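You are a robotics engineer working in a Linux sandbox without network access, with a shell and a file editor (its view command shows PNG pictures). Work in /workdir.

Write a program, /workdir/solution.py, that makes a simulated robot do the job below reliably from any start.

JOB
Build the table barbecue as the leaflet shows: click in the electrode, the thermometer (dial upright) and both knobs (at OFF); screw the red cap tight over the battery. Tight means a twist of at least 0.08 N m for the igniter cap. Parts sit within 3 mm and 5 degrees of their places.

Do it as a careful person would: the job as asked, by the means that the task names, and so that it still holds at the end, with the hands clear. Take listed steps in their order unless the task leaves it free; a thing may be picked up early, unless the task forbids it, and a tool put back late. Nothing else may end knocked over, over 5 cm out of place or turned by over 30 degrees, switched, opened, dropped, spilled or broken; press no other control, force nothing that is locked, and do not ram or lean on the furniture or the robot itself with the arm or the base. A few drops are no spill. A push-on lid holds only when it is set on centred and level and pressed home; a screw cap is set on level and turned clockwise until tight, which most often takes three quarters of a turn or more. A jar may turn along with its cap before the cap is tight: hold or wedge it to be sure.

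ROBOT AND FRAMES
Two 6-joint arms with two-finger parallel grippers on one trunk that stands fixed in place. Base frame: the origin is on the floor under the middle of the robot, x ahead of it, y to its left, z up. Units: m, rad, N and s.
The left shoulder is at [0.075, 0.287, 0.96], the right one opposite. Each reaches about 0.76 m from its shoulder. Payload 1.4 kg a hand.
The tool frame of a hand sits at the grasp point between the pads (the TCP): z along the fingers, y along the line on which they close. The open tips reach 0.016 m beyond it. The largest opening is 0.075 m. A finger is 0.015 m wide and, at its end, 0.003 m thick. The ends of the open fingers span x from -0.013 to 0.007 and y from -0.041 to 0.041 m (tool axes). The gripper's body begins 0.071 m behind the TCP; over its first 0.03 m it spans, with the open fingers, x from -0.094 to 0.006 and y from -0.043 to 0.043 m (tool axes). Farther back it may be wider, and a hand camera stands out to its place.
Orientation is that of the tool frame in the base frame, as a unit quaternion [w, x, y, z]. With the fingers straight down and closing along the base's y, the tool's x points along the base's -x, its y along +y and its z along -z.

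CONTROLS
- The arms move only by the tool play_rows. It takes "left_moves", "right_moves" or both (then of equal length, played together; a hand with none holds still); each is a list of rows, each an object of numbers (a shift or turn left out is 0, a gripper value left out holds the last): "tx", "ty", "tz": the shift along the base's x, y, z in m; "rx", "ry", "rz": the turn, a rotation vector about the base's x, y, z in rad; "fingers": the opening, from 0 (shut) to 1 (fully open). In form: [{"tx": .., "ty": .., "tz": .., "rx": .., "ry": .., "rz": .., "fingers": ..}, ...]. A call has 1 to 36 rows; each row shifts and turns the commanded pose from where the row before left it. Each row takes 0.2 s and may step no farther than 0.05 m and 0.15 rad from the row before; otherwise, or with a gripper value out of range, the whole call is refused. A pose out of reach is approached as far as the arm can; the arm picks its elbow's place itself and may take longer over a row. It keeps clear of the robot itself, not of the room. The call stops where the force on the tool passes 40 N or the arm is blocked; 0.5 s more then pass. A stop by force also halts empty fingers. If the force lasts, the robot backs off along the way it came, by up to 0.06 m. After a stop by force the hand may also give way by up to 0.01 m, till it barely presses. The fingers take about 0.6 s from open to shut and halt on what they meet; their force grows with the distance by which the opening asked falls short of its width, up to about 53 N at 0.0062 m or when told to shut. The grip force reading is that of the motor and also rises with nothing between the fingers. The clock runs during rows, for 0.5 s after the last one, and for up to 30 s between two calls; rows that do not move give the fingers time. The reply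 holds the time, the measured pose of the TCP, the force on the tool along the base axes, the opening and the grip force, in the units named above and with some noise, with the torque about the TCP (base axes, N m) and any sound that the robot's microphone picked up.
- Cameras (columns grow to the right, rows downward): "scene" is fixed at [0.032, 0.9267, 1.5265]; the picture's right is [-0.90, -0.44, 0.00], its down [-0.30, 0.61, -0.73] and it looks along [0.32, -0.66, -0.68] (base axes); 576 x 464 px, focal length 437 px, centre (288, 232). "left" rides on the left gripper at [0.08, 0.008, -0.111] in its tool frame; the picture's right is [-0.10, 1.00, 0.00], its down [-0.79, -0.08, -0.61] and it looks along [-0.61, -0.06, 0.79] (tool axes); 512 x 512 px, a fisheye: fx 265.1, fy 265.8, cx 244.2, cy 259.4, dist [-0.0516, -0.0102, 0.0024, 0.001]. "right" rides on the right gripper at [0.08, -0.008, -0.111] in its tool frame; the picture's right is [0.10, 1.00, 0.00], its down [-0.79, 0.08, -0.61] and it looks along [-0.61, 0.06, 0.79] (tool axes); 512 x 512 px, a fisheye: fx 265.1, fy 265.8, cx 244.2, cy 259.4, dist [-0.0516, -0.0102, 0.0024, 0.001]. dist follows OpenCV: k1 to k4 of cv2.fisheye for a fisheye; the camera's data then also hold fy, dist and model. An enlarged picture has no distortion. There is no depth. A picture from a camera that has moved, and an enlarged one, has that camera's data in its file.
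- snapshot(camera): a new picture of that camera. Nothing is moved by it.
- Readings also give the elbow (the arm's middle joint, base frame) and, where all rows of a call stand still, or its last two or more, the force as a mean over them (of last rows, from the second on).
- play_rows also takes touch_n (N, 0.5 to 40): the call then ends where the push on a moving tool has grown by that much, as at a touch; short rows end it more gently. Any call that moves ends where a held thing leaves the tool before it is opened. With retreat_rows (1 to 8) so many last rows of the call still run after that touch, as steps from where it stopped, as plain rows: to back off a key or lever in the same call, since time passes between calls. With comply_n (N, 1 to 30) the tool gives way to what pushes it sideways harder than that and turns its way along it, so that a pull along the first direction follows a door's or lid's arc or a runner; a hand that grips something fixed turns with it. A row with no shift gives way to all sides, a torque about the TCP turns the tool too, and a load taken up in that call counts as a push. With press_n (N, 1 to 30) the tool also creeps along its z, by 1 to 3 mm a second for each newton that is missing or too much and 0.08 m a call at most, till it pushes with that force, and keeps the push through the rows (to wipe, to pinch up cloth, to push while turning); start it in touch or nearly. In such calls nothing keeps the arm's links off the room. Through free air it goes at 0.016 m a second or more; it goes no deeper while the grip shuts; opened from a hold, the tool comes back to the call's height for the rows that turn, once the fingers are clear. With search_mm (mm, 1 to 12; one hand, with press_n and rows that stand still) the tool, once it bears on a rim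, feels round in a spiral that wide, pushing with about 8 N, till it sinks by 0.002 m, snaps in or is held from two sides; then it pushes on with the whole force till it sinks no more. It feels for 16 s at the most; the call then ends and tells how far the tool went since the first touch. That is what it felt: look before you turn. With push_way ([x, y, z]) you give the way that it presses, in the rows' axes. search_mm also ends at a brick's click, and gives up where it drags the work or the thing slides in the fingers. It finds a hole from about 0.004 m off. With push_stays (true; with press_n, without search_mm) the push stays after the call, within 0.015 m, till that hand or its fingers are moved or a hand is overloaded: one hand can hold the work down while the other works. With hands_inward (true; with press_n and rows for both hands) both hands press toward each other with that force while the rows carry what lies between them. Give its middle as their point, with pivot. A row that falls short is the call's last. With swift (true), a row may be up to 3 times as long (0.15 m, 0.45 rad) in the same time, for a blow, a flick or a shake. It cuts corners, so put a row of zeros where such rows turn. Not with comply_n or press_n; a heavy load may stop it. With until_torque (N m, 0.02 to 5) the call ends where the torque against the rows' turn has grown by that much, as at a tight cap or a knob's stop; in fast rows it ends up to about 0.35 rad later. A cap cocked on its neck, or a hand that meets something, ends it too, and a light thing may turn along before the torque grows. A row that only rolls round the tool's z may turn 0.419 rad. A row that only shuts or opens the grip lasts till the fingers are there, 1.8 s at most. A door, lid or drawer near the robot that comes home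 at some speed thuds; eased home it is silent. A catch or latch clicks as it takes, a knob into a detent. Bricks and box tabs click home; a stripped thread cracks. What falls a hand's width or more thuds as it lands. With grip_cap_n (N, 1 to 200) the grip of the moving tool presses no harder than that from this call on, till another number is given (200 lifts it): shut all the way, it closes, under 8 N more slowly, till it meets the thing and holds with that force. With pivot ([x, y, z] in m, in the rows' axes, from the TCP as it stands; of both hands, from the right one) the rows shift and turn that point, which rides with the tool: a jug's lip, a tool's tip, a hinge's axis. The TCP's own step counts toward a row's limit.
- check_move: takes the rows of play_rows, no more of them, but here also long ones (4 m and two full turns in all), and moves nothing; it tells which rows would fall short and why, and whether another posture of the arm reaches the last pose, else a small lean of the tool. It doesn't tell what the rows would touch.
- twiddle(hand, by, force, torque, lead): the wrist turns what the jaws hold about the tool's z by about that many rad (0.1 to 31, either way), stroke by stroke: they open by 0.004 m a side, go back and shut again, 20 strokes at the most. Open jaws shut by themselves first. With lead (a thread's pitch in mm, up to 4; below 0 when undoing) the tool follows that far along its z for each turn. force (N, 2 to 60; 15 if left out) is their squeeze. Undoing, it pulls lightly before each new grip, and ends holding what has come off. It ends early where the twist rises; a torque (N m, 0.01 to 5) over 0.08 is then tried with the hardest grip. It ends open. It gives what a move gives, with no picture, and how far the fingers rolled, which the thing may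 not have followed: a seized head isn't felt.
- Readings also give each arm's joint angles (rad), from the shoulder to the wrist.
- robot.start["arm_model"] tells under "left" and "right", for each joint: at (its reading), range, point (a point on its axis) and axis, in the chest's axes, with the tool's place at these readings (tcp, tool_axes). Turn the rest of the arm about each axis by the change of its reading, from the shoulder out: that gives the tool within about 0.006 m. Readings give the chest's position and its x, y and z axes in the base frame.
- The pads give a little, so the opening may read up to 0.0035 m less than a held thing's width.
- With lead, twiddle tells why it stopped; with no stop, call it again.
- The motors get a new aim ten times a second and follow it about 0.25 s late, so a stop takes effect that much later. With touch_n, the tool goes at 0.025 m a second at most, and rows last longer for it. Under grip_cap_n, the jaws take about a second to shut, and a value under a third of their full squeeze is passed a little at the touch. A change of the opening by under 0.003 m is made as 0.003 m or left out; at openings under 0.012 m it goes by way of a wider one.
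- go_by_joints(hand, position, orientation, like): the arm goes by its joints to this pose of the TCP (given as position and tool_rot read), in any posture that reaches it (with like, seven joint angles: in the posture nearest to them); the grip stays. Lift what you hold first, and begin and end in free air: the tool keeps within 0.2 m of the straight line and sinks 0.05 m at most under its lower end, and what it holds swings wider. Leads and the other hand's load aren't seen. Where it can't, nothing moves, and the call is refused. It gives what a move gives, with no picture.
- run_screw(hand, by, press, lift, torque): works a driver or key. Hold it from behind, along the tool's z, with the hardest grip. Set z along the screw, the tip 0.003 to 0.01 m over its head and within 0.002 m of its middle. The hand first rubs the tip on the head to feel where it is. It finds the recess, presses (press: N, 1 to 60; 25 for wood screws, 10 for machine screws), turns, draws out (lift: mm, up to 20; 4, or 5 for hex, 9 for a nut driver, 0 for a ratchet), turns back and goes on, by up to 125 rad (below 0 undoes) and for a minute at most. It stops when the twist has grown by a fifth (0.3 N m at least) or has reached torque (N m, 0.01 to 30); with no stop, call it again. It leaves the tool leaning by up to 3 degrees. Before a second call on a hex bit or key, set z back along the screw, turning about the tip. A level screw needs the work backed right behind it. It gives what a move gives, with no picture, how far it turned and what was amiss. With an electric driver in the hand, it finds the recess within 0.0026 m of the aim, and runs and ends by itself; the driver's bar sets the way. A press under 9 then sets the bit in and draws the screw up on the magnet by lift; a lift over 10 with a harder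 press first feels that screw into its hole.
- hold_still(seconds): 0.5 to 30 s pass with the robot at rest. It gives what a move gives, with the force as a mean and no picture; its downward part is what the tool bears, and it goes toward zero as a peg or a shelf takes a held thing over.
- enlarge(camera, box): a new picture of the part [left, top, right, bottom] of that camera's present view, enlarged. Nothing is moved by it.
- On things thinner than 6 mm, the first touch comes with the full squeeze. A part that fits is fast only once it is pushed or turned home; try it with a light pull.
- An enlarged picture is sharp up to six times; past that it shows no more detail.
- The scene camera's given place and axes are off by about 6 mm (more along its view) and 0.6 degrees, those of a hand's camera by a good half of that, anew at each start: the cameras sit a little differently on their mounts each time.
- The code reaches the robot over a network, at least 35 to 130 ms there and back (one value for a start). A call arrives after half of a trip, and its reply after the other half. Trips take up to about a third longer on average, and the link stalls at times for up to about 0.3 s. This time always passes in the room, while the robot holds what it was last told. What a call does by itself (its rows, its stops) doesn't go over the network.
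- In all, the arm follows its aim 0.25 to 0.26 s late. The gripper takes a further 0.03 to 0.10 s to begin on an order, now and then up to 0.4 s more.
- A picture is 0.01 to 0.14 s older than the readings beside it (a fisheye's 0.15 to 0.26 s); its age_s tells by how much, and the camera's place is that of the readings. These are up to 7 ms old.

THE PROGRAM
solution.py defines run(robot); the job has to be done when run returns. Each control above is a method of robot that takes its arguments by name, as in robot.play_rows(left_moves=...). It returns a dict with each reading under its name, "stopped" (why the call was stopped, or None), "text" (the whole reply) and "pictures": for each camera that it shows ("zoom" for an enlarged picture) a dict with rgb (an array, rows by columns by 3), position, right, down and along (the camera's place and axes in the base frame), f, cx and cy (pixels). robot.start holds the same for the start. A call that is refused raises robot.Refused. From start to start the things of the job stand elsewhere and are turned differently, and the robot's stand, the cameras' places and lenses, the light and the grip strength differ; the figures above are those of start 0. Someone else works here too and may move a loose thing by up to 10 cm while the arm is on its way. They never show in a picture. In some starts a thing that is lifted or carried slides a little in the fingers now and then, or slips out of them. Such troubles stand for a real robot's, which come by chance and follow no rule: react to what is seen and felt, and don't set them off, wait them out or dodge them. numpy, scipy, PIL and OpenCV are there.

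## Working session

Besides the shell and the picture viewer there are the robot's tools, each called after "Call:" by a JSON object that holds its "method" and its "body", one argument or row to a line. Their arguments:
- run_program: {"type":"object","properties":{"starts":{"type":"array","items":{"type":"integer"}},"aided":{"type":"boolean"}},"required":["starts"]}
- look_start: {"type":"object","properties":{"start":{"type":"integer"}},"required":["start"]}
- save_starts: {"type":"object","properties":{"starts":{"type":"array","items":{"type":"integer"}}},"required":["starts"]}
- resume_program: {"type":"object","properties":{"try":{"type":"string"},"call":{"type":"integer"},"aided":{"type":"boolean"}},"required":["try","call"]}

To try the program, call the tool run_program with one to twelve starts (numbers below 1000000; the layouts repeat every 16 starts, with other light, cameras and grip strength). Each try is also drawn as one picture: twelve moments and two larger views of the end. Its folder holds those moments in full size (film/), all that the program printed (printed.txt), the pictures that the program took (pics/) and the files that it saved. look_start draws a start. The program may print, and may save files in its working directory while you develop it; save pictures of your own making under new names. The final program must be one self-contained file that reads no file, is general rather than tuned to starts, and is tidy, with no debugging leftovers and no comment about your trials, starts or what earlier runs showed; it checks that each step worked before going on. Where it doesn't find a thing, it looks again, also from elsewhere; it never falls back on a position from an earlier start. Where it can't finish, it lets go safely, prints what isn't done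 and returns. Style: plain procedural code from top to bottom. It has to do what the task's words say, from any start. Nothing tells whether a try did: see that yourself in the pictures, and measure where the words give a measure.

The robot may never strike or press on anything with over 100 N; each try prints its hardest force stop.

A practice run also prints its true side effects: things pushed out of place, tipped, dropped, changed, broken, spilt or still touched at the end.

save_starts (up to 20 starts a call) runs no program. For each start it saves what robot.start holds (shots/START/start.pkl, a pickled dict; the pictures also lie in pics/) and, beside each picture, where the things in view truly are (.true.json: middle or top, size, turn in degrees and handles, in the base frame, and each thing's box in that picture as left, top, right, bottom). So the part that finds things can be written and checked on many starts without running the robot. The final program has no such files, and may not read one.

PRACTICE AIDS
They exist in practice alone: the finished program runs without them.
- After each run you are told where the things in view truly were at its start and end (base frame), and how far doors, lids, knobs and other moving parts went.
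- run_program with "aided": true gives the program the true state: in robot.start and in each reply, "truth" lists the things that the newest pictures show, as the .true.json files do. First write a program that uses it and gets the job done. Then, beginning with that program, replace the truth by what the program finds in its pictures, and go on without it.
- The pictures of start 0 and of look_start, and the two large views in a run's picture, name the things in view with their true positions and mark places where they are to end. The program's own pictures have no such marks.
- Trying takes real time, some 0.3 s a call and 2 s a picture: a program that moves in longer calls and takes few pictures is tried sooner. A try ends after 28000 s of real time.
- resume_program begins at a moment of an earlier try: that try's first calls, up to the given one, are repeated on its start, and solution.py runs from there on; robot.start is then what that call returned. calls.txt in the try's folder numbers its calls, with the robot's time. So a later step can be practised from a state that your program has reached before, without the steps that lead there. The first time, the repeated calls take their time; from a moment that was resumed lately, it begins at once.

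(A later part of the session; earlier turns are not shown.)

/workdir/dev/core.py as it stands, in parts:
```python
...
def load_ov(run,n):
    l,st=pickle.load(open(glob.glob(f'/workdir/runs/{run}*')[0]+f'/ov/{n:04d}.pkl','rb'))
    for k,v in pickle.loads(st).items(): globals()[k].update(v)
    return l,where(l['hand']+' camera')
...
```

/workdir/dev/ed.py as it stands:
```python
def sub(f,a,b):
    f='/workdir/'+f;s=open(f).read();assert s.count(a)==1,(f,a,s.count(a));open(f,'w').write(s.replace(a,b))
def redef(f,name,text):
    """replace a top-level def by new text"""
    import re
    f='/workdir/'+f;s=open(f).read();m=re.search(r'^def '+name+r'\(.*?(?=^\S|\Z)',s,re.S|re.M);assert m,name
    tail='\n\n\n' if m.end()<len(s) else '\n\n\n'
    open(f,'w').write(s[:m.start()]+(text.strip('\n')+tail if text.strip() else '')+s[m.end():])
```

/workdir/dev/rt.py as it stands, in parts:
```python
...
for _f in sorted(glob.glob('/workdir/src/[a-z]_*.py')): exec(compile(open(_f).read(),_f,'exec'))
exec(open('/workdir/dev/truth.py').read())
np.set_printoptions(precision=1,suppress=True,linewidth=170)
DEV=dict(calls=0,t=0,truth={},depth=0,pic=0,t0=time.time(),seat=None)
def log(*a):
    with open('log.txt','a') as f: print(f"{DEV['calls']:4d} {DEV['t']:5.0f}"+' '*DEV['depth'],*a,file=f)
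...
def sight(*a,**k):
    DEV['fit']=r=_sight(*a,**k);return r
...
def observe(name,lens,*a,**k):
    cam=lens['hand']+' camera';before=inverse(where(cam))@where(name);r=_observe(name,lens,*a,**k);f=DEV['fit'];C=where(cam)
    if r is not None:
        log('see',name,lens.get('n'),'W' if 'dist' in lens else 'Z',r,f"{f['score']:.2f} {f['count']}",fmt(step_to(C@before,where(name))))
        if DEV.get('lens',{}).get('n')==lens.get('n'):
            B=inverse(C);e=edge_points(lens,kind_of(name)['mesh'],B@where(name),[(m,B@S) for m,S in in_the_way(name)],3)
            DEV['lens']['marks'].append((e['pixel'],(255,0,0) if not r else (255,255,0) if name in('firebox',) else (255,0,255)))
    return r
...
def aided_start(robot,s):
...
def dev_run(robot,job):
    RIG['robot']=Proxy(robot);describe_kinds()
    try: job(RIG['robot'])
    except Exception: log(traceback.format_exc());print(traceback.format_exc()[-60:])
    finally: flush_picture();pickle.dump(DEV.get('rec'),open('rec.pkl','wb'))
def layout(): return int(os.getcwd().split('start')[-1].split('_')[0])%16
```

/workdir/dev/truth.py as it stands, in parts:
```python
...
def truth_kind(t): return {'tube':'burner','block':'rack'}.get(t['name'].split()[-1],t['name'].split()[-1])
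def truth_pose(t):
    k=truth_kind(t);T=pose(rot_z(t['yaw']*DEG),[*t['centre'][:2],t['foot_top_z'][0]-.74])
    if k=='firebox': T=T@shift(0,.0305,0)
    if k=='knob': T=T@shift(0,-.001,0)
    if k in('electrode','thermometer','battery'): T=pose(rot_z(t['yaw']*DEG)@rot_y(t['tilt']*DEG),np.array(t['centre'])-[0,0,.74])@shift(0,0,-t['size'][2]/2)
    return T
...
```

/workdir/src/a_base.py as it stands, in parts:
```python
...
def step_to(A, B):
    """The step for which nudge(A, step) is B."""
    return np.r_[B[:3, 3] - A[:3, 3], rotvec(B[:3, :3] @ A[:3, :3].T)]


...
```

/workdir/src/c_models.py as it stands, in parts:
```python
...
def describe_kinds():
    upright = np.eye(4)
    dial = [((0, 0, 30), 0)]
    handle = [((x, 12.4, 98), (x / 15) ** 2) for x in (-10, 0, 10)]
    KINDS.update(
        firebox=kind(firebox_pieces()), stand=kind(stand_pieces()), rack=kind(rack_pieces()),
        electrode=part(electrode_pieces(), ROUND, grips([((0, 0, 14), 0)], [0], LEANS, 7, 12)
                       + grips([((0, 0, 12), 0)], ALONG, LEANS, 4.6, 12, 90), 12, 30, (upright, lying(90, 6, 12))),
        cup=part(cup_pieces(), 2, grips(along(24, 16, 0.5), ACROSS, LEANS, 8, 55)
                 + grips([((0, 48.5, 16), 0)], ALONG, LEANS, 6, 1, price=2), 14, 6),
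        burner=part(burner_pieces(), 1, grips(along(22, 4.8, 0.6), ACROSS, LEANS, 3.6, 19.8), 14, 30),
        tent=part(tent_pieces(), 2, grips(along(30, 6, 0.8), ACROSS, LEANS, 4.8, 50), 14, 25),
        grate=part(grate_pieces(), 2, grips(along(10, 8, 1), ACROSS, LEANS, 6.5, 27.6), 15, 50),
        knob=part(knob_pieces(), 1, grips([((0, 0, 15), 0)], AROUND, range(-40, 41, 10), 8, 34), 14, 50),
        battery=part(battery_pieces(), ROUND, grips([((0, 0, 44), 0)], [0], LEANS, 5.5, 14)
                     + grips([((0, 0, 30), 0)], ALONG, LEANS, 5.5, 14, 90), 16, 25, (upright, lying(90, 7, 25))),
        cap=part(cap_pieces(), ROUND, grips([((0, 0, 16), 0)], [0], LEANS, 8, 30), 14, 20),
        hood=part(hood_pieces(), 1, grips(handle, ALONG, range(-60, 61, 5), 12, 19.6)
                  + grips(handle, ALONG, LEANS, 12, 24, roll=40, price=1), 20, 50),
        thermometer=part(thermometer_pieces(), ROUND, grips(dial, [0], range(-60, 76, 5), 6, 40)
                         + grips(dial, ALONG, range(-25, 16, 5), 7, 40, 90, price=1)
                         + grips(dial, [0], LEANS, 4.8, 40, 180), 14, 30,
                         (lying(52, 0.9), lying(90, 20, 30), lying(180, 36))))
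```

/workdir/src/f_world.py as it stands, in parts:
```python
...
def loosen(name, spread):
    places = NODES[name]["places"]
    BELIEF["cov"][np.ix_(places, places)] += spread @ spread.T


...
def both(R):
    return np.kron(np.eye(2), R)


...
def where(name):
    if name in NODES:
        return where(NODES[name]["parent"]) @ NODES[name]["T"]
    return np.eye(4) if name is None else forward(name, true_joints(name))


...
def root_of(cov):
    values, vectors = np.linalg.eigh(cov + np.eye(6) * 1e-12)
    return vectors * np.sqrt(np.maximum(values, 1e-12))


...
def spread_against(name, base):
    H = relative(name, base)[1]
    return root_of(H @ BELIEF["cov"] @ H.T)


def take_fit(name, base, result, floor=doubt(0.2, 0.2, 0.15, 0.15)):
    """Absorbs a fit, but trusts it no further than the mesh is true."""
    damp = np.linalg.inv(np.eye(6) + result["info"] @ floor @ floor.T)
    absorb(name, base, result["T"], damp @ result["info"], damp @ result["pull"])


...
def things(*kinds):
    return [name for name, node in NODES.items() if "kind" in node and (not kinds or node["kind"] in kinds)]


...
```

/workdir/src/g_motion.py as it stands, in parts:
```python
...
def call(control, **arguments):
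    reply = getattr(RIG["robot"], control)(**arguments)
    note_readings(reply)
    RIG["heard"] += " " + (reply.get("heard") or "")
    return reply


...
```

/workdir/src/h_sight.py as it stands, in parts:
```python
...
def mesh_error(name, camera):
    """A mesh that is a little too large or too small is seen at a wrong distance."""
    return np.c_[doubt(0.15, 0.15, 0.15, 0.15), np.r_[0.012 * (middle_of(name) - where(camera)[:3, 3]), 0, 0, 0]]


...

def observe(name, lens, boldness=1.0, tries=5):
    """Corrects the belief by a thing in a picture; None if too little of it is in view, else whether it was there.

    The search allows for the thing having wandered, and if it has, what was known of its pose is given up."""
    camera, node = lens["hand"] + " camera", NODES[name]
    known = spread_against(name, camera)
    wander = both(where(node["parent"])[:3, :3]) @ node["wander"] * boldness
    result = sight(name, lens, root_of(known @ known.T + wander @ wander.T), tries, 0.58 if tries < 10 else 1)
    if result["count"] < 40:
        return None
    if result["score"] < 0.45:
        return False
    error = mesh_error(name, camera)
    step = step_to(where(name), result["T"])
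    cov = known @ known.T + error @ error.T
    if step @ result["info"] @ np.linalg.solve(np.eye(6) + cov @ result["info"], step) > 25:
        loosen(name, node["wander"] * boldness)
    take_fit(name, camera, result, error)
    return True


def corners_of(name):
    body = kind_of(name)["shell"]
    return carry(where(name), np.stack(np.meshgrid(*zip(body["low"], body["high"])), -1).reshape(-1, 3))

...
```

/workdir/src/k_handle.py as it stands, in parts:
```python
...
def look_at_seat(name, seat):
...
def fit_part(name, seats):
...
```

View /workdir/v/a.png

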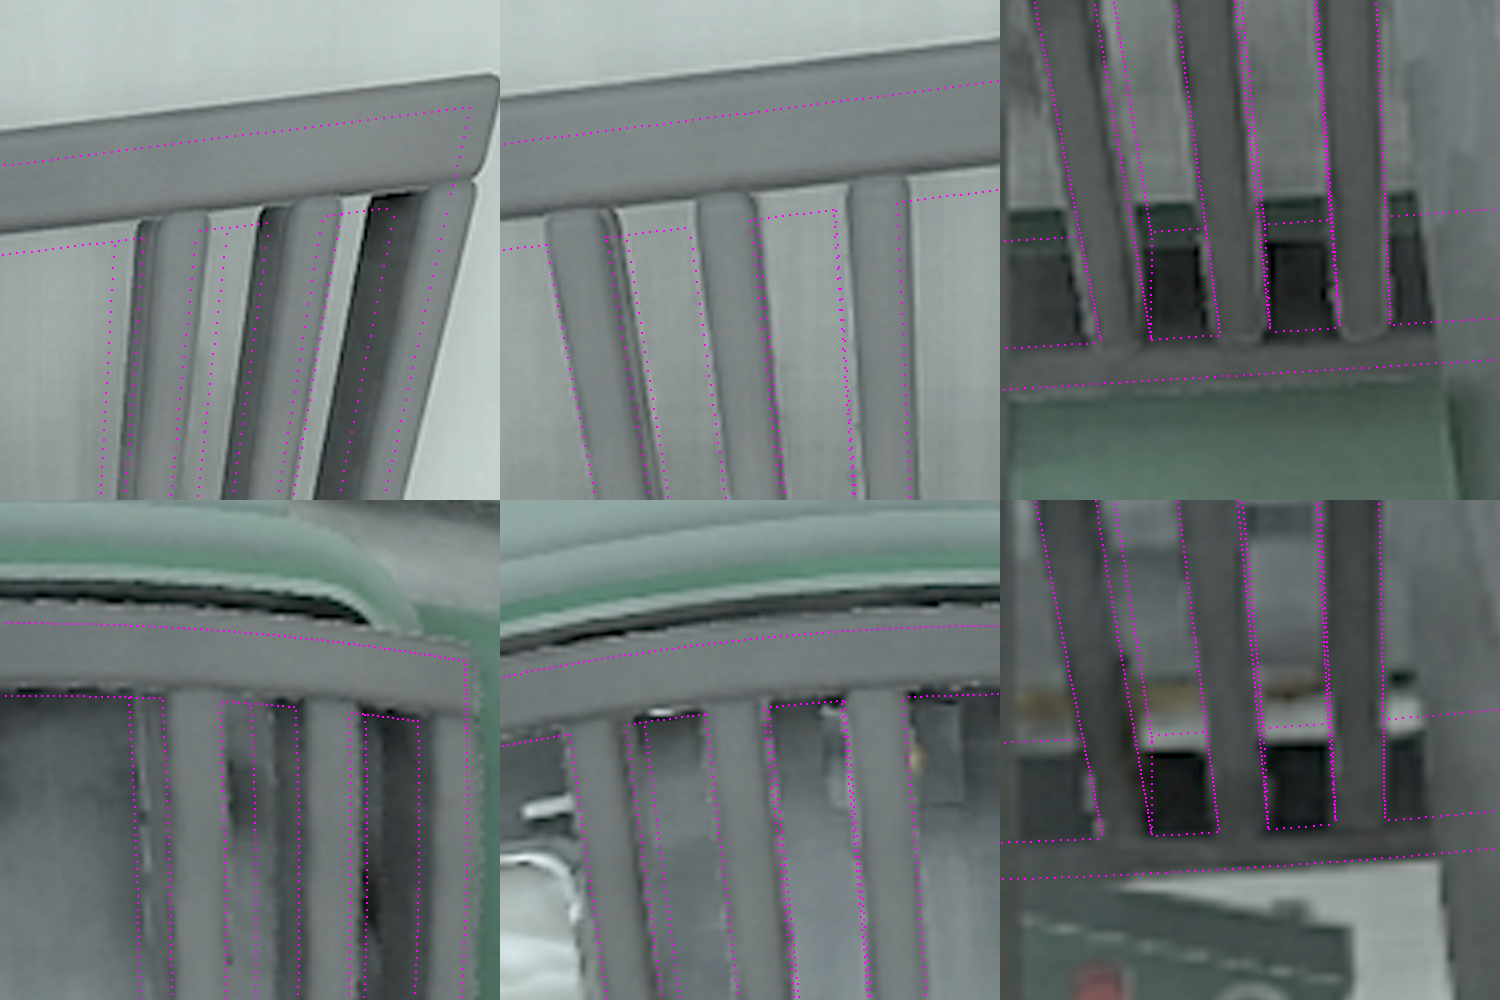

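```bash
cd /workdir && cat dev/ed.py && cat > /tmp/e.py <<'E'
exec(open('/workdir/dev/ed.py').read())
redef('h_sight','observe','''def observe(name, lens, boldness=1.0, tries=5):
    """Corrects the belief by a thing in a picture; None if too little of it is in view, else whether it was there.

    Only a clearly better fit shows that the thing has wandered; then what was known of its pose is given up."""
    camera, node = lens["hand"] + " camera", NODES[name]
    known, error = spread_against(name, camera), mesh_error(name, camera)
    cov = known @ known.T + error @ error.T
    result, wandered = sight(name, lens, root_of(cov), 1), False
    if result["count"] < 40:
        return None
    if result["score"] < 0.66 or tries > 9:
        wander = both(where(node["parent"])[:3, :3]) @ node["wander"] * boldness
        wide = sight(name, lens, root_of(cov + wander @ wander.T), tries, 0.58 if tries < 10 else 1)
        step = step_to(where(name), wide["T"])
        far = step @ wide["info"] @ np.linalg.solve(np.eye(6) + cov @ wide["info"], step) > 20
        if wide["score"] > result["score"] + (0.06 if far else 0.01) and wide["count"] > 0.6 * result["count"]:
            result, wandered = wide, far
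    if result["score"] < 0.45:
        return False
    if wandered:
        loosen(name, node["wander"] * boldness)
    take_fit(name, camera, result, error)
    return True
''')
sub('c_models','range(-40, 41, 10), 8, 34)','range(-40, 41, 10), 8, 30)')
E
python /tmp/e.py; cat > dev/t26.py <<'E'
exec(open('/workdir/dev/core.py').read());describe_kinds()
l,C=load_ov('028_start6',128);T0=NODES['grate 1']['T']
for n in (128,130,132,135,137,140,145,147,149,155):
    l,C=load_ov('028_start6',n);NODES['grate 1']['T']=T0;name='grate 1'
    k=spread_against(name,'left camera');e=mesh_error(name,'left camera');cov=k@k.T+e@e.T;t=time.time()
    a=sight(name,l,root_of(cov),1);w=both(where('left')[:3,:3])@NODES[name]['wander'];b=sight(name,l,root_of(cov+w@w.T),5)
    print(n,round(a['score'],3),(step_to(where(name),a['T'])*1000).round(1),round(b['score'],3),(step_to(where(name),b['T'])*1000).round(1),round(time.time()-t,1))
E
python dev/t26.py
```

```text
def sub(f,a,b):
    f='/workdir/'+f;s=open(f).read();assert s.count(a)==1,(f,a,s.count(a));open(f,'w').write(s.replace(a,b))
def redef(f,name,text):
    """replace a top-level def by new text"""
    import re
    f='/workdir/'+f;s=open(f).read();m=re.search(r'^def '+name+r'\(.*?(?=^\S|\Z)',s,re.S|re.M);assert m,name
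    tail='\n\n\n' if m.end()<len(s) else '\n\n\n'
    open(f,'w').write(s[:m.start()]+(text.strip('\n')+tail if text.strip() else '')+s[m.end():])
128 0.56 [-1.7  0.1  2.7 -0.5  3.  -1.2] 0.563 [-4.8  0.2  3.  -0.2 -4.7 -0.7] 0.6
130 0.552 [-1.6  0.1  2.6 -0.4  3.8 -1.5] 0.552 [-1.   0.   2.4 -0.4  9.1 -1.3] 0.6
132 0.532 [-1.5  0.1  2.5 -0.2  3.5 -0.9] 0.54 [-3.6  0.2  2.8  0.4 -2.1 -0.7] 0.6
135 0.514 [-1.3  0.   2.4  0.2 -0.8  1.5] 0.529 [ -3.9   0.2   2.8  -0.1 -12.6   2.6] 0.6
137 0.517 [-1.2  0.   2.3 -0.1 -0.7  2.2] 0.521 [-0.8 -0.   2.4 -0.5 -2.2  2.6] 0.6
140 0.535 [-1.5  0.   2.4 -0.4 -3.5  1.8] 0.539 [-0.9 -0.   2.4 -0.8 -2.8  2.7] 0.6
145 0.525 [-1.1  0.   2.3 -0.3 -2.3  2.9] 0.531 [-0.7 -0.   2.4 -0.9 -3.7  3.4] 0.6
147 0.529 [-1.1 -0.   2.2 -0.8 -2.3  3. ] 0.556 [ 4.5 -0.3  2.5 -2.7 -8.9  3. ] 0.6
149 0.549 [-1.2 -0.   2.2 -0.9 -2.7  2.9] 0.561 [ -3.6   0.1   2.7  -2.  -16.5   3.7] 0.5
155 0.553 [-1.4  0.   2.4 -0.3 -1.7  2.5] 0.554 [-1.2 -0.   2.4 -0.5 -5.2  3.3] 0.5Traceback (most recent call last):
  File "/tmp/e.py", line 2, in <module>
    redef('h_sight','observe','''def observe(name, lens, boldness=1.0, tries=5):
    ~~~~~^^^^^^^^^^^^^^^^^^^^^^^^^^^^^^^^^^^^^^^^^^^^^^^^^^^^^^^^^^^^^^^^^^^^^^^
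        """Corrects the belief by a thing in a picture; None if too little of it is in view, else whether it was there.
        ^^^^^^^^^^^^^^^^^^^^^^^^^^^^^^^^^^^^^^^^^^^^^^^^^^^^^^^^^^^^^^^^^^^^^^^^^^^^^^^^^^^^^^^^^^^^^^^^^^^^^^^^^^^^^^^
    ...<20 lines>...
        return True
        ^^^^^^^^^^^
    ''')
    ^^^^
  File "<string>", line 6, in redef
FileNotFoundError: [Errno 2] No such file or directory: '/workdir/h_sight'
```

```bash
cd /workdir && sed -i "s#f='/workdir/'+f;#f='/workdir/'+(f if '.' in f else 'src/'+f+'.py');#" dev/ed.py && python /tmp/e.py && python - <<'E'
exec(open('/workdir/dev/truth.py').read().replace('def truth_pose','def _tp')) if 0 else None
import json,glob
T={}
for f in glob.glob('/workdir/shots/6/pics/*.true.json'):
    for t in json.load(open(f))['things']: T[t['name']]=t['size']
print(T)
E
cat >> dev/rt.py <<'E'
def restore_ov(run,n):
    l,st=pickle.load(open(glob.glob(f'/workdir/runs/{run}*')[0]+f'/ov/{n:04d}.pkl','rb'))
    for k,v in pickle.loads(st).items(): globals()[k].update(v)
    DEV['calls']=n
E
cat > solution.py <<'E'
exec(open('/workdir/dev/rt.py').read())
def job(robot):
    restore_ov('028_start6',135);name='grate 1';seat=SEATS['grate']['seats'][0]
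    r=call('play_rows',left_moves=[{}]*3,press_n=5,push_way=[0,0,-1],search_mm=5);log(r['text'][-900:])
    look_at_seat(name,seat)
    r=call('play_rows',left_moves=[{}]*6,press_n=1,push_way=[0,0,-1])
    look_at_seat(name,seat)
def run(robot): dev_run(robot,job)
E
sed -n 130,138p runs/028_start6/calls.txt | cut -c1-150
```

```text
{'barbecue firebox': [0.272, 0.243, 0.118], 'foil grease cup': [0.056, 0.099, 0.022], 'burner tube': [0.02, 0.132, 0.023], 'flame tent': [0.05, 0.148, 0.022], 'half grate': [0.124, 0.159, 0.013], 'igniter battery': [0.014, 0.014, 0.05], 'barbecue hood': [0.269, 0.179, 0.106], 'spark electrode': [0.012, 0.012, 0.029], 'burner knob': [0.036, 0.034, 0.024], 'igniter cap': [0.03, 0.03, 0.024], 'hood thermometer': [0.04, 0.04, 0.036]}
130 200.7 s snapshot
131 202.6 s play_rows
132 202.7 s snapshot
133 204.5 s play_rows
134 205.8 s play_rows
135 205.9 s snapshot
136 207.8 s play_rows
137 207.9 s snapshot
138 209.7 s play_rows
```

Call:
{"method": "resume_program", "body": {
  "try": "028_start6",
  "call": 135,
  "aided": true
}}

```text
start 6: the program ran to its end; ended at 214 s after 4 calls; force stops 0; side effects: tg grate0 is still touched; picture: runs/029_start6/film.png
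truly, at the start (base frame, m): barbecue firebox middle [0.407, 0.254, 0.799], turned -93.0 degrees; foil grease cup middle [0.275, 0.046, 0.751], turned -91.0 degrees; burner tube middle [0.502, -0.158, 0.751], turned -83.0 degrees; burner tube middle [0.477, -0.216, 0.751], turned 89.0 degrees; flame tent middle [0.424, 0.066, 0.751], turned -93.0 degrees; flame tent middle [0.49, -0.011, 0.751], turned -89.0 degrees; flame tent middle [0.419, -0.092, 0.751], turned -84.0 degrees; half grate middle [0.257, 0.632, 0.747], turned -90.0 degrees; half grate middle [0.253, 0.483, 0.747], turned -90.0 degrees; igniter battery middle [0.244, -0.126, 0.765], turned 52.0 degrees; barbecue hood middle [0.445, 0.563, 0.793], turned -90.0 degrees; spark electrode middle [0.298, -0.041, 0.755], turned -88.0 degrees; burner knob middle [0.229, -0.045, 0.752], turned -112.0 degrees; burner knob middle [0.192, -0.163, 0.752], turned -11.0 degrees; igniter cap middle [0.186, -0.22, 0.752], turned 52.0 degrees; hood thermometer middle [0.304, -0.203, 0.752], turned -159.0 degrees
truly, at the end (base frame, m): barbecue firebox middle [0.407, 0.254, 0.799], turned -93.0 degrees; foil grease cup middle [0.438, 0.253, 0.781], turned -93.0 degrees; burner tube middle [0.502, -0.158, 0.751], turned -83.0 degrees; burner tube middle [0.477, -0.216, 0.751], turned 89.0 degrees; flame tent middle [0.49, -0.011, 0.751], turned -89.0 degrees; flame tent middle [0.419, -0.092, 0.751], turned -84.0 degrees; half grate middle [0.444, 0.315, 0.856], turned -93.0 degrees; half grate middle [0.253, 0.483, 0.747], turned -90.0 degrees; barbecue hood middle [0.445, 0.563, 0.793], turned -90.0 degrees; spark electrode middle [0.44, 0.305, 0.795], turned -98.0 degrees; burner knob middle [0.192, -0.163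, 0.752], turned -11.0 degrees; igniter cap middle [0.186, -0.22, 0.752], turned 52.0 degrees; hood thermometer middle [0.304, -0.203, 0.752], turned -159.0 degrees; leaflet middle [0.625, 0.253, 0.975], turned -90.0 degrees; parts block middle [0.3, -0.132, 0.754], turned -90.0 degrees
```

```bash
cd /workdir && W=1200 ./lg 029_start6
```

```text
 136 211 . play l 3 {'press_n': 5, 'push_way': [0, 0, -1], 'search_mm': 5} [444.7 315.2 866.6] F [-1.6 -0.2 -0.1] g 0.0279 {'stopped': 'stopped in row 3 (left hand): it sank and bears again, or is held from two sides; the comm', 'the left tool went since the first touch': '[-0.0004, 0.0, -0.007]'}
 136 211 eft_wrist_torque: [0.04, -0.33, 0.06]
left_finger_gap: 0.0279
left_gripper_force: 52.0
left_joint angles: [-0.042, 0.654, 0.0, 1.403, 1.068, 1.553, -0.049]
left_elbow: [0.2409, 0.3068, 1.1689]
right_position: [0.238, -0.48, 0.8751]
right_tool_rot: [-0.04, 0.365, 0.93, 0.014]
right_force: [0.6, -1.3, 0.1]
right_mean force: [0.0, 0.08, -0.02]
right_wrist_torque: [-0.02, -0.03, -0.02]
right_finger_gap: 0.075
right_gripper_force: 0.2
right_joint angles: [-0.782, 0.258, 0.0, 1.979, 0.988, 1.578, -0.033]
right_elbow: [0.122, -0.3611, 1.2152]
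left joints allow a turn about the tool's z of: [2.094, -2.094]
the left tool went since the first touch: [-0.0004, 0.0, -0.007]
chest position: [0.0001, 0.0001, 0.9602]
chest axes: [[1.0, 0.0, 0.0], [0.0, 1.0, 0.0], [0.0, 0.0, 1.0]]
stopped in row 3 (left hand): it sank and bears again, or is held from two sides; the commanded pose is now the measured one
 136 211 LOOK_AT_SEAT 
 137 211 see firebox 137 W True 0.67 501 -0.7 -1.0 0.4 |-0.1 0.1 -0.1
 137 211 see grate 1 137 W True 0.51 773 -3.0 0.1 -1.1 |-0.1 -6.3 0.4
 137 211 SEAT grate 1 believed 0.5 -2.4 11.9 |6.2 0.1 -0.1 true [0.1 3.3 4.5] tilt 0 yaw 0
 138 214 . play l 6 {'press_n': 1, 'push_way': [0, 0, -1]} [444.6 314.9 867.] F [-1. 0.1 -2.6] g 0.0279 
 138 214 LOOK_AT_SEAT 
 139 214 see firebox 139 W True 0.67 558 -0.2 -0.4 0.3 |-0.0 0.0 -0.0
 139 214 see grate 1 139 W True 0.52 820 -0.2 0.0 0.2 |0.0 -0.0 0.0
 139 214 SEAT grate 1 believed 0.5 -2.7 12.1 |6.2 0.1 -0.1 true [0.1 3.3 4.5] tilt 0 yaw 0
```

```bash
cd /workdir; cat > solution.py <<'E'
exec(open('/workdir/dev/rt.py').read())
def job(robot):
    aided_start(robot,layout())
    for k in {12:('knob','battery','cap'),6:('grate','hood','thermometer')}[layout()]:
        for n,seat in zip(things(k),SEATS[k]['seats']): fit_part(n,[seat])
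def run(robot): dev_run(robot,job)
E
```

```text
(no output)
```

Call:
{"method": "run_program", "body": {
  "starts": [6,12],
  "aided": true
}}

```text
start 6: the program ran to its end; ended at 117 s after 73 calls; force stops 0; side effects: none; picture: runs/030_start6/film.png
truly, at the start (base frame, m): barbecue firebox middle [0.407, 0.254, 0.799], turned -93.0 degrees; foil grease cup middle [0.275, 0.046, 0.751], turned -91.0 degrees; burner tube middle [0.502, -0.158, 0.751], turned -83.0 degrees; burner tube middle [0.477, -0.216, 0.751], turned 89.0 degrees; flame tent middle [0.424, 0.066, 0.751], turned -93.0 degrees; flame tent middle [0.49, -0.011, 0.751], turned -89.0 degrees; flame tent middle [0.419, -0.092, 0.751], turned -84.0 degrees; half grate middle [0.257, 0.632, 0.747], turned -90.0 degrees; half grate middle [0.253, 0.483, 0.747], turned -90.0 degrees; igniter battery middle [0.244, -0.126, 0.765], turned 52.0 degrees; barbecue hood middle [0.445, 0.563, 0.793], turned -90.0 degrees; spark electrode middle [0.298, -0.041, 0.755], turned -88.0 degrees; burner knob middle [0.229, -0.045, 0.752], turned -112.0 degrees; burner knob middle [0.192, -0.163, 0.752], turned -11.0 degrees; igniter cap middle [0.186, -0.22, 0.752], turned 52.0 degrees; hood thermometer middle [0.304, -0.203, 0.752], turned -159.0 degrees
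truly, at the end (base frame, m): barbecue firebox middle [0.407, 0.254, 0.799], turned -93.0 degrees; foil grease cup middle [0.275, 0.046, 0.751], turned -91.0 degrees; burner tube middle [0.502, -0.158, 0.751], turned -83.0 degrees; burner tube middle [0.477, -0.216, 0.751], turned 89.0 degrees; flame tent middle [0.49, -0.011, 0.751], turned -89.0 degrees; flame tent middle [0.419, -0.092, 0.751], turned -84.0 degrees; half grate middle [0.441, 0.316, 0.844], turned -92.0 degrees; half grate middle [0.253, 0.483, 0.747], turned -90.0 degrees; barbecue hood middle [0.445, 0.563, 0.793], turned -90.0 degrees; burner knob middle [0.229, -0.045, 0.752], turned -112.0 degrees; igniter cap middle [0.186, -0.22, 0.752], turned 52.0 degrees; hood thermometer middle [0.304, -0.203, 0.752], turned -159.0 degrees; parts block middle [0.3, -0.132, 0.754], turned -90.0 degrees
t where it was")
<run_path>.Trouble: it is not where it was

start 12: the program ran to its end; ended at 357 s after 295 calls; force stops 0; side effects: none; picture: runs/030_start12/film.png
truly, at the start (base frame, m): barbecue firebox middle [0.416, 0.261, 0.799], turned -95.0 degrees; foil grease cup middle [0.326, 0.051, 0.751], turned -98.0 degrees; burner tube middle [0.535, -0.154, 0.751], turned -97.0 degrees; burner tube middle [0.482, -0.213, 0.751], turned 86.0 degrees; flame tent middle [0.47, 0.067, 0.751], turned -86.0 degrees; flame tent middle [0.497, -0.021, 0.751], turned -88.0 degrees; flame tent middle [0.49, -0.089, 0.751], turned -90.0 degrees; half grate middle [0.286, 0.632, 0.747], turned -91.0 degrees; half grate middle [0.303, 0.483, 0.747], turned -90.0 degrees; igniter battery middle [0.689, -0.152, 0.765], turned 146.0 degrees; barbecue hood middle [0.495, 0.563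, 0.793], turned -90.0 degrees; spark electrode middle [0.353, -0.019, 0.746], turned -79.0 degrees; burner knob middle [0.283, -0.062, 0.752], turned -57.0 degrees; burner knob middle [0.246, -0.144, 0.752], turned -138.0 degrees; igniter cap middle [0.253, 0.156, 0.752], turned 85.0 degrees; hood thermometer middle [0.338, -0.217, 0.758], turned -65.0 degrees
truly, at the end (base frame, m): barbecue firebox middle [0.416, 0.261, 0.799], turned -95.0 degrees; foil grease cup middle [0.326, 0.051, 0.751], turned -98.0 degrees; burner tube middle [0.535, -0.154, 0.751], turned -97.0 degrees; burner tube middle [0.482, -0.213, 0.751], turned 86.0 degrees; flame tent middle [0.497, -0.021, 0.751], turned -88.0 degrees; flame tent middle [0.49, -0.089, 0.751], turned -90.0 degrees; half grate middle [0.286, 0.632, 0.747], turned -91.0 degrees; half grate middle [0.303, 0.483, 0.747], turned -90.0 degrees; barbecue hood middle [0.495, 0.563, 0.793], turned -90.0 degrees; burner knob middle [0.331, 0.348, 0.847], turned -94.0 degrees; burner knob middle [0.318, 0.188, 0.847], turned -94.0 degrees; igniter cap middle [0.327, 0.271, 0.852], turned 101.0 degrees; hood thermometer middle [0.338, -0.217, 0.758], turned -65.0 degrees; leaflet middle [0.675, 0.253, 0.975], turned -90.0 degrees; parts block middle [0.35, -0.132, 0.754], turned -90.0 degrees
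```

```bash
cd /workdir && ./lg 030_start12 20 | grep -E 'SEAT |TAKE|held|press|heard|False|lower|DOWN|TROUBLE' | cut -c1-135; echo; ./lg 030_start6 22 | grep -E 'SEAT |TAKE|held|press|heard|False|lower|DOWN|TROUBLE|see grate 2' | cut -c1-135
```

```text
 20 44 TAKE knob 1 left cost 0.0
 34 66 lower 4 calls [0.1 0.7 14.] -> [-0. -0. 0.4] rot [0. -0.1 -0.1]
 38 70 held -1.7 -0.2 -2.2 |0.7 -0.2 0.1
 41 77 LOOK_AT_SEAT 
 43 77 SEAT knob 1 believed -0.9 1.4 31.3 |0.5 -0.1 -0.1 true [-1.4 0.1 31.5] tilt 0 yaw 1
 44 79 LOOK_AT_SEAT 
 46 79 SEAT knob 1 believed 0.5 0.8 18.1 |0.0 -0.1 -0.0 true [0.7 -0.8 19.5] tilt 0 yaw 1
 48 82 LOOK_AT_SEAT 
 50 82 SEAT knob 1 believed -1.3 1.5 17.5 |-0.1 -0.2 0.2 true [-0.4 0.1 17.5] tilt 0 yaw 1
 61 96 lower 5 calls [2.4 0.6 23.4] -> [0.1 0.2 16.9] rot [0.3 -0.1 0.2]
 61 96 LOOK_AT_SEAT 
 63 96 SEAT knob 1 believed -1.8 0.6 12.3 |0.0 0.3 0.1 true [-1.4 0.1 12.5] tilt 0 yaw 1
 64 98 LOOK_AT_SEAT 
 66 98 SEAT knob 1 believed -2.7 0.5 15.8 |1.1 0.3 0.3 true [-1.3 -0.9 15.5] tilt 0 yaw 1
 69 102 LOOK_AT_SEAT 
 71 102 SEAT knob 1 believed -1.5 1.1 17.4 |1.4 0.4 0.1 true [-1.3 -0.9 17.5] tilt 0 yaw 1
 75 107 lower 2 calls [0. -0.1 21.1] -> [0.6 0.1 17.] rot [0.1 -0.6 0.2]
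 75 107 LOOK_AT_SEAT 
 77 107 SEAT knob 1 believed -2.0 2.1 13.4 |0.6 0.2 0.1 true [-1.4 0.1 13.5] tilt 0 yaw 1
 78 109 LOOK_AT_SEAT 
 80 109 SEAT knob 1 believed -3.0 2.7 16.2 |1.3 0.4 0.1 true [-2.8 1. 15.5] tilt 0 yaw 1
 84 114 LOOK_AT_SEAT 
 86 114 SEAT knob 1 believed -1.7 1.4 17.0 |1.6 0.3 -0.2 true [-0.6 -0.8 16.5] tilt 0 yaw 1
 99 130 lower 9 calls [0.2 -0.1 21.3] -> [-1.2 0.5 4.8] rot [0.2 0.4 -0.2]
 99 130 LOOK_AT_SEAT 
 101 130 SEAT knob 1 believed -0.3 -0.5 0.6 |-0.3 0.2 -0.2 true [0.8 -1.8 0.5] tilt 0 yaw 1
 102 134 . play l 15 {'press_n': 20, 'push_way': [0, 0, -1]} [329.8 350.8 851.8] F [-1.1 -4.2 19.2] g 0.0331 {'heard': 'snap'}
 103 136 . play l 6 {'press_n': 1, 'push_way': [0, 0, -1]} [330.4 350.5 853.2] F [-1.8 -1.7 1.3] g 0.0331 
 103 136 LOOK_AT_SEAT 
 105 136 SEAT knob 1 believed 0.1 -0.5 -0.5 |-0.2 0.1 -0.1 true [0.8 -1.8 -0.5] tilt 0 yaw 1
 110 141 SEAT knob 1 believed 0.0 -0.2 -0.0 |-0.3 0.2 -0.3 true [0.8 -1.8 -0.5] tilt 0 yaw 1
 110 141 TAKE knob 2 left cost 0.0
 123 157 lower 4 calls [-0.2 0.1 11.6] -> [0.1 -1.8 -0.7] rot [-0. -0.2 -0.]
 127 161 held 1.1 -0.0 -1.1 |-0.1 0.6 -5.2
 130 168 LOOK_AT_SEAT 
 132 168 SEAT knob 2 believed 0.7 1.0 33.1 |0.9 -0.1 0.0 true [2.3 -0.7 32.5] tilt 0 yaw 1
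 133 170 LOOK_AT_SEAT 
 135 170 SEAT knob 2 believed 0.9 0.6 20.2 |0.2 0.1 -0.1 true [1.3 -0.8 19.5] tilt 0 yaw 1
 139 175 LOOK_AT_SEAT 
 141 175 SEAT knob 2 believed 1.2 0.8 18.1 |-0.1 0.1 -0.3 true [1.2 0.2 16.5] tilt 0 yaw 0
 153 190 lower 8 calls [0.4 -0.4 21.7] -> [-1.2 -0.7 4.9] rot [0.2 0.4 -0.5]
 153 190 LOOK_AT_SEAT 
 155 190 SEAT knob 2 believed 1.3 -0.1 1.6 |-0.4 0.1 -0.3 true [1.3 -0.8 0.5] tilt 0 yaw 0
 156 194 . play l 15 {'press_n': 20, 'push_way': [0, 0, -1]} [318.5 188.2 855.] F [0.4 2.8 19.7] g 0.0331 {'heard': 'snap'}
 157 196 . play l 6 {'press_n': 1, 'push_way': [0, 0, -1]} [318.8 188.3 856.] F [-1.8 1.6 2.2] g 0.0331 
 157 196 LOOK_AT_SEAT 
 159 196 SEAT knob 2 believed 1.0 -0.5 0.8 |-0.3 -0.1 -0.3 true [1.3 -0.8 -0.5] tilt 0 yaw 1
 164 201 SEAT knob 2 believed 1.2 -0.7 0.9 |0.1 0.4 0.0 true [1.3 -0.8 -0.5] tilt 0 yaw 1
 164 201 TAKE battery right cost 3.3
 178 221 lower 3 calls [0.7 -0.1 11.6] -> [-0.3 -0.4 -1.5] rot [-0.1 0.5 0.4]
 182 226 held -0.8 0.2 -3.0 |-0.2 0.1 -0.4
 186 237 LOOK_AT_SEAT 
 188 237 SEAT battery believed 3.5 0.4 47.7 |-0.2 -0.9 -1.4 true [5. -0.4 47.] tilt 0 yaw -2
 189 238 LOOK_AT_SEAT 
 191 238 SEAT battery believed -0.7 -0.8 49.5 |-0.6 -0.0 -1.5 true [0.9 -0.3 49.] tilt 1 yaw -1
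 193 241 LOOK_AT_SEAT 
 195 241 SEAT battery believed -1.9 -0.9 44.0 |-0.5 0.0 0.4 true [1. -1.3 43.] tilt 1 yaw 1
 201 249 LOOK_AT_SEAT 
 203 249 SEAT battery believed 0.7 -0.0 39.0 |-0.5 -0.4 0.4 true [2.9 -0.2 38.] tilt 1 yaw 1
 227 277 lower 18 calls [0.4 0.7 39.9] -> [0.8 1. 2.7] rot [0.5 0.4 0.4]
 227 277 LOOK_AT_SEAT 
 229 277 SEAT battery believed 0.2 1.3 4.4 |0.6 2.1 0.6 true [0.8 0.7 4.] tilt 1 yaw 1
 234 282 SEAT battery believed 2.5 -1.9 0.5 |0.1 0.7 0.0 true [1. 0.2 -2.] tilt 0 yaw -0
 234 282 TAKE cap left cost 1.3
 252 313 lower 4 calls [-0.6 -1. 12.2] -> [0.2 0.6 -0.8] rot [0.6 0.2 -0.5]
 256 318 held -2.4 0.3 -1.6 |0.2 -1.0 -0.6
 259 325 LOOK_AT_SEAT 
 261 325 SEAT cap believed 2.8 -1.6 31.2 |-0.2 -0.8 -0.2 true [5.1 -1.4 33.] tilt 0 yaw 2
 263 328 LOOK_AT_SEAT 
 265 328 SEAT cap believed -1.9 0.8 31.7 |-0.0 -0.3 0.2 true [-0. 0.1 33.] tilt 0 yaw 2
 268 332 LOOK_AT_SEAT 
 270 332 SEAT cap believed -1.3 4.1 24.8 |0.8 -0.1 0.1 true [0.6 4.2 27.] tilt 0 yaw 2
 273 336 LOOK_AT_SEAT 
 275 336 SEAT cap believed -1.9 0.7 23.6 |0.6 -0.1 -0.1 true [-0.1 1.1 26.] tilt 0 yaw 2
 288 352 lower 10 calls [0.2 -0.6 28.1] -> [0.4 3. 9.3] rot [1.4 -0.1 -0.4]
 288 352 LOOK_AT_SEAT 
 290 352 SEAT cap believed -1.4 4.0 6.9 |-0.6 -8.2 -0.6 true [-2.1 1. 8.] tilt 0 yaw 1
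 295 357 SEAT cap believed -1.9 1.5 7.4 |-3.6 -5.9 -0.8 true [-2.2 2. 6.] tilt 0 yaw 1

 25 58 see grate 1 25 W False 0.40 790 -0.0 0.0 0.0 |0.0 -0.0 0.0
 34 69 lower 3 calls [-0.6 -0.4 11.8] -> [-0.2 -0.4 0.] rot [0.2 0.2 0.1]
 38 73 held -0.8 -0.0 -0.9 |0.2 -0.0 0.3
 41 81 LOOK_AT_SEAT 
 42 81 SEAT grate 1 believed 2.4 4.7 35.1 |0.3 -0.2 -0.1 true [2.1 4.4 34.5] tilt 0 yaw 0
 43 83 LOOK_AT_SEAT 
 44 83 SEAT grate 1 believed 0.9 -0.5 30.9 |-0.3 -0.2 0.1 true [1.3 0.3 29.5] tilt 0 yaw 0
 45 84 LOOK_AT_SEAT 
 46 84 SEAT grate 1 believed -0.1 1.5 26.5 |0.2 -0.2 0.3 true [0.3 1.3 26.5] tilt 0 yaw 0
 49 89 LOOK_AT_SEAT 
 50 89 SEAT grate 1 believed -0.2 0.5 23.7 |0.2 -0.2 0.2 true [0.3 0.3 22.5] tilt 0 yaw 0
 62 104 lower 12 calls [0.5 0.2 27.7] -> [-0.6 -0.2 3.7] rot [-0.1 0.1 0.2]
 62 104 LOOK_AT_SEAT 
 63 104 SEAT grate 1 believed -0.4 0.4 -0.3 |-0.1 0.0 0.2 true [-0.7 0.2 0.5] tilt 0 yaw 1
 68 110 SEAT grate 1 believed -0.5 0.6 0.5 |-0.4 0.0 0.3 true [-0.7 0.2 0.5] tilt 0 yaw 1
 68 110 TAKE grate 2 left cost 0.0
 72 116 see grate 2 72 W False 0.34 760 0.0 0.0 0.0 |0.0 0.0 -0.0
 73 116 see grate 2 73 Z False 0.35 804 -0.0 -0.0 -0.0 |0.0 -0.0 -0.0
 73 116 TROUBLE take it is not where it was
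```

```bash
cd /workdir && ./lg 030_start12 41 101 | grep -vE 'LOOK_AT|home_in|lower' | sed 's/ True//; s/see //' | cut -c1-125
```

```text
 41 77 . play l 2 [332.1 351.2 885.3] F [-1.2 0.4 0.3] g 0.0331 
 42 77 firebox 42 W 0.62 770 2.6 3.1 -0.4 |0.5 -0.2 0.2
 42 77 knob 1 42 W 0.60 240 0.0 -0.1 -0.2 |-0.1 -0.1 -0.1
 43 77 firebox 43 Z 0.56 184 -0.7 -0.2 -0.1 |-0.0 0.2 -0.0
 43 77 knob 1 43 Z 0.70 260 0.0 0.2 0.4 |0.0 0.1 -0.1
 43 77 SEAT knob 1 believed -0.9 1.4 31.3 |0.5 -0.1 -0.1 true [-1.4 0.1 31.5] tilt 0 yaw 1
 44 79 . play l 4 [331.6 349.7 872.5] F [-0.1 0.4 0.4] g 0.0331 
 45 79 firebox 45 W 0.63 718 0.9 0.7 0.8 |0.2 -0.2 0.0
 45 79 knob 1 45 W 0.59 239 -0.0 -0.1 -0.2 |-0.0 -0.0 -0.0
 46 79 firebox 46 Z 0.64 113 -0.2 -0.0 0.2 |0.0 -0.0 0.0
 46 79 knob 1 46 Z 0.68 261 0.0 0.2 0.3 |0.0 0.0 0.0
 46 79 SEAT knob 1 believed 0.5 0.8 18.1 |0.0 -0.1 -0.0 true [0.7 -0.8 19.5] tilt 0 yaw 1
 47 81 > [-0.5 0.4 -0.4] did [-1.6 -1.6 -0.1] at [-0.8 -2.2 0.5] F [0.1 0. 0.8] 
 48 82 > [0.7 1.8 -0.4] did [0.8 2.1 -0.5] at [0. -0.1 0.] F [-1.7 -0.2 0.1] 
 49 82 firebox 49 W 0.63 709 0.3 1.4 -0.4 |0.1 -0.0 0.2
 49 82 knob 1 49 W 0.59 241 -0.0 0.0 -0.0 |0.0 -0.0 -0.0
 50 82 firebox 50 Z 0.54 107 -0.1 0.1 -0.1 |-0.0 0.0 0.0
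 50 82 knob 1 50 Z 0.68 260 0.0 0.1 0.2 |0.0 0.0 0.0
 50 82 SEAT knob 1 believed -1.3 1.5 17.5 |-0.1 -0.2 0.2 true [-0.4 0.1 17.5] tilt 0 yaw 1
 51 84 > [-1.2 -0.9 0.] did [-1.6 -2.7 0.7] at [-0.1 -1.6 0.6] F [1.6 0.5 -0.1] 
 52 85 > [0.1 1.2 -0.5] did [-1. 1.8 -1.1] at [-1.1 0.2 -0.5] F [-0.8 -0.5 -0.] 
 53 86 > [0.8 -0.1 0.3] did [2. 0.1 0.3] at [0.9 0.3 -0.2] F [-2. -0.4 -0.1] 
 54 88 > [-0.6 -0.2 0.1] did [-0.3 -0.3 1.5] at [0.6 -0. 1.4] F [1.8 0.1 -0.7] 
 55 89 > [-0.5 0. -1.] did [-2.9 0.6 -3.3] at [-2.3 0.5 -1.9] F [-0.5 -0. 0.2] 
 56 90 > [2. -0.5 1.7] did [4.7 0.1 3.8] at [2.4 0.6 1.9] F [0.3 0.2 -0.5] 
 57 91 > [-1.5 -0.4 -2.5] w [-0.3 0. -0.] did [-3.3 -1.1 -3.] at [-0.9 -0.5 20.3] F [-1.3 0. 0.1] 
 58 92 > [0.5 0.3 -2.5] w [-0.6 0. -0.] did [0.8 0.3 -2.2] at [-0.1 -0.1 18.1] F [-1.2 -0.2 0.3] 
 59 94 > [0.1 0.1 -2.5] w [-0.6 0. -0.] did [0.2 0.4 -1.4] at [0. 0.2 16.7] F [-0.8 -0.8 4.2] 
 60 95 > [-0. -0.1 -2.5] w [-0.6 0. -0.] did [-0.3 0.3 -0.4] at [-0.2 0.5 16.3] F [0.5 -1.7 12.] 
 61 96 > [0. 0. 1.2] did [0.3 -0.4 0.6] at [0.1 0.2 16.9] F [1. -1. 4.3] 
 62 96 firebox 62 W 0.63 685 0.9 0.8 0.4 |0.1 -0.2 0.1
 62 96 knob 1 62 W 0.59 242 -0.0 0.0 -0.0 |-0.0 -0.0 -0.0
 63 96 firebox 63 Z 0.79 66 0.2 0.2 0.2 |0.0 -0.1 0.0
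 63 96 knob 1 63 Z 0.69 261 0.0 0.1 0.1 |-0.0 0.0 0.0
 63 96 SEAT knob 1 believed -1.8 0.6 12.3 |0.0 0.3 0.1 true [-1.4 0.1 12.5] tilt 0 yaw 1
 64 98 > [0. 0. 5.2] did [-1.1 -0.7 4.] F [1.6 0. -0.5] 
 65 98 firebox 65 W 0.62 679 0.3 0.2 0.3 |0.0 -0.1 0.0
 65 98 knob 1 65 W 0.60 242 0.0 0.0 -0.0 |0.0 -0.0 -0.0
 66 98 firebox 66 Z 0.67 73 0.3 0.2 0.3 |0.0 -0.1 0.0
 66 98 knob 1 66 Z 0.68 261 0.0 0.1 0.1 |-0.0 0.0 0.0
 66 98 SEAT knob 1 believed -2.7 0.5 15.8 |1.1 0.3 0.3 true [-1.3 -0.9 15.5] tilt 0 yaw 1
 67 99 > [-0.6 -2.4 1.5] did [-1.6 -3.8 1.9] at [-0.9 -1.1 0.2] F [2. 0.4 -0.3] 
 68 100 > [0.7 0.8 -0.2] did [0.3 1.3 -1.4] at [-0.7 0.2 -1.2] F [-0.6 -0.2 -0.2] 
 69 102 > [0.5 -0.1 0.9] did [0.5 -0. 0.6] at [-0.2 0.2 -0.5] F [0.5 -0.2 -1.5] 
 70 102 firebox 70 W 0.63 685 0.4 0.5 0.2 |0.0 -0.1 0.1
 70 102 knob 1 70 W 0.58 241 0.0 -0.0 -0.0 |0.0 -0.0 -0.0
 71 102 firebox 71 Z 0.70 73 0.4 0.1 0.4 |0.0 -0.1 0.0
 71 102 knob 1 71 Z 0.69 261 0.0 0.0 0.1 |-0.0 0.0 0.0
 71 102 SEAT knob 1 believed -1.5 1.1 17.4 |1.4 0.4 0.1 true [-1.3 -0.9 17.5] tilt 0 yaw 1
 72 104 > [-1. -1.1 0.1] did [-3.6 -2.9 -0.1] at [-2.4 -1.4 -0.2] F [1.7 0.5 -0.1] 
 73 105 > [2. 1.2 0.2] did [2.4 1.3 -0.2] at [0. -0.1 -0.4] F [-1.7 -0.2 -0.1] 
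 74 106 > [-0. 0.1 -2.5] did [0.7 -0.4 -2.9] at [0.7 -0.5 18.1] F [-1.9 -0. -0.3] 
 75 107 > [-0.4 0.3 -2.5] did [-0.1 0.6 -1.1] at [0.6 0.1 17.] F [-1.8 -0.6 4.5] 
 76 107 firebox 76 W 0.62 689 -0.4 0.9 -0.7 |0.1 0.1 0.1
 76 107 knob 1 76 W 0.58 241 0.0 -0.0 -0.0 |0.0 -0.0 -0.0
 77 107 firebox 77 Z 0.80 68 0.3 0.1 0.3 |0.0 -0.1 0.0
 77 107 knob 1 77 Z 0.69 261 0.0 0.0 0.1 |-0.0 0.0 0.0
 77 107 SEAT knob 1 believed -2.0 2.1 13.4 |0.6 0.2 0.1 true [-1.4 0.1 13.5] tilt 0 yaw 1
 78 109 > [0. 0. 4.1] did [-0.3 -2.5 3.6] F [2. 0.5 -0.2] 
 79 109 firebox 79 W 0.62 683 0.3 -0.3 0.5 |-0.0 -0.1 -0.1
 79 109 knob 1 79 W 0.60 241 0.0 -0.0 -0.0 |0.0 -0.0 -0.0
 80 109 firebox 80 Z 0.80 66 0.2 0.1 0.2 |0.0 -0.1 -0.0
 80 109 knob 1 80 Z 0.68 261 0.0 0.0 0.1 |-0.0 0.0 0.0
 80 109 SEAT knob 1 believed -3.0 2.7 16.2 |1.3 0.4 0.1 true [-2.8 1. 15.5] tilt 0 yaw 1
 81 110 > [-2.7 -2.6 1.2] did [-3.1 -4.5 2.1] at [-0.2 -1.8 0.8] F [1.6 0.6 -0.2] 
 82 112 > [0.2 1.4 -0.6] did [-1.1 2. -1.] at [-1.3 0.2 -0.2] F [1.1 -0.3 0.3] 
 83 113 > [1. -0.1 0.1] did [-0.1 -0.1 -0.8] at [-1.5 0.1 -1.] F [-1.5 -0.3 -0.2] 
 84 114 > [1.1 -0.1 0.7] did [1.1 0. 0.3] at [-0.4 0.1 -0.6] F [-1.9 -0.2 -0.2] 
 85 114 firebox 85 W 0.62 695 0.2 1.1 -0.3 |0.1 -0.0 0.2
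 85 114 knob 1 85 W 0.60 242 -0.0 -0.0 -0.0 |0.0 -0.0 -0.0
 86 114 firebox 86 Z 0.71 75 -0.7 -0.2 -0.4 |-0.0 0.1 -0.0
 86 114 knob 1 86 Z 0.70 261 0.0 0.0 0.1 |-0.0 0.0 0.0
 86 114 SEAT knob 1 believed -1.7 1.4 17.0 |1.6 0.3 -0.2 true [-0.6 -0.8 16.5] tilt 0 yaw 1
 87 116 > [-1.2 -1.2 0.4] did [-1.7 -2.8 1.9] at [-0.1 -1.3 1.4] F [2.1 0.5 -0.7] 
 88 117 > [0.1 1. -1.1] did [-0.1 0.7 -0.4] at [-0.2 -0.6 1.] F [0.1 -0.2 0.5] 
 89 118 > [0.2 0.4 -0.7] did [0.8 0.8 -1.] at [0.6 0.2 -0.] F [-0.8 -0.4 0.] 
 90 119 > [-0.4 -0.2 0.] did [-0.4 -0.4 -0.2] at [0.2 -0.1 -0.2] F [1.4 0.1 -0.5] 
 91 121 > [-0.1 0.1 -2.5] did [-1.2 0.9 -2.5] at [-1. 0.8 18.7] F [-1.3 -0.1 -0.] 
 92 122 > [0.6 -0.5 -2.5] did [1.1 -0.2 -2.] at [0. 0.6 16.7] F [-2.1 -0.4 -0.5] 
 93 123 > [-0. -0.3 -2.5] did [-0.9 -1.7 -2.6] at [-0.9 -1.1 14.] F [-1.8 -0.2 1.] 
 94 124 > [0.5 0.7 -2.5] w [-0.6 0. 0.] did [-0.5 1. -3.8] at [-1.3 -0.1 10.2] F [-0.4 -0. 0.5] 
 95 125 > [0.8 0.1 -2.5] w [-0.6 0. 0.] did [0.1 0.6 -1.6] at [-1.2 0.5 8.6] F [-1.4 -0.6 0.3] 
 96 126 > [0.7 -0.3 -2.5] w [-0.6 0. 0.] did [-0.3 -0.2 -2.2] at [-1.4 0.3 6.4] F [-0.5 -0.6 1.3] 
 97 128 > [0.5 -0.2 -2.5] w [-0.6 0. 0.] did [0.1 -0.1 -1.6] at [-1.3 0.1 4.8] F [-1.7 -0.8 3.4] 
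 98 129 > [0. -0.1 -2.5] w [-0.6 0. 0.] did [-0. -0.3 -0.7] at [-1.4 -0.1 4.1] F [-1.1 -1.4 10.6] 
 99 130 > [0. 0. 0.7] did [0.2 0.7 0.6] at [-1.2 0.5 4.8] F [0.9 -1.5 5.2] 
 100 130 firebox 100 W 0.63 652 1.1 1.2 0.3 |0.1 -0.1 0.2
 100 130 knob 1 100 W 0.61 245 -0.0 -0.0 -0.0 |-0.0 -0.0 -0.0
 101 130 knob 1 101 Z 0.64 270 0.0 0.0 0.1 |-0.0 0.0 0.0
 101 130 SEAT knob 1 believed -0.3 -0.5 0.6 |-0.3 0.2 -0.2 true [0.8 -1.8 0.5] tilt 0 yaw 1
```

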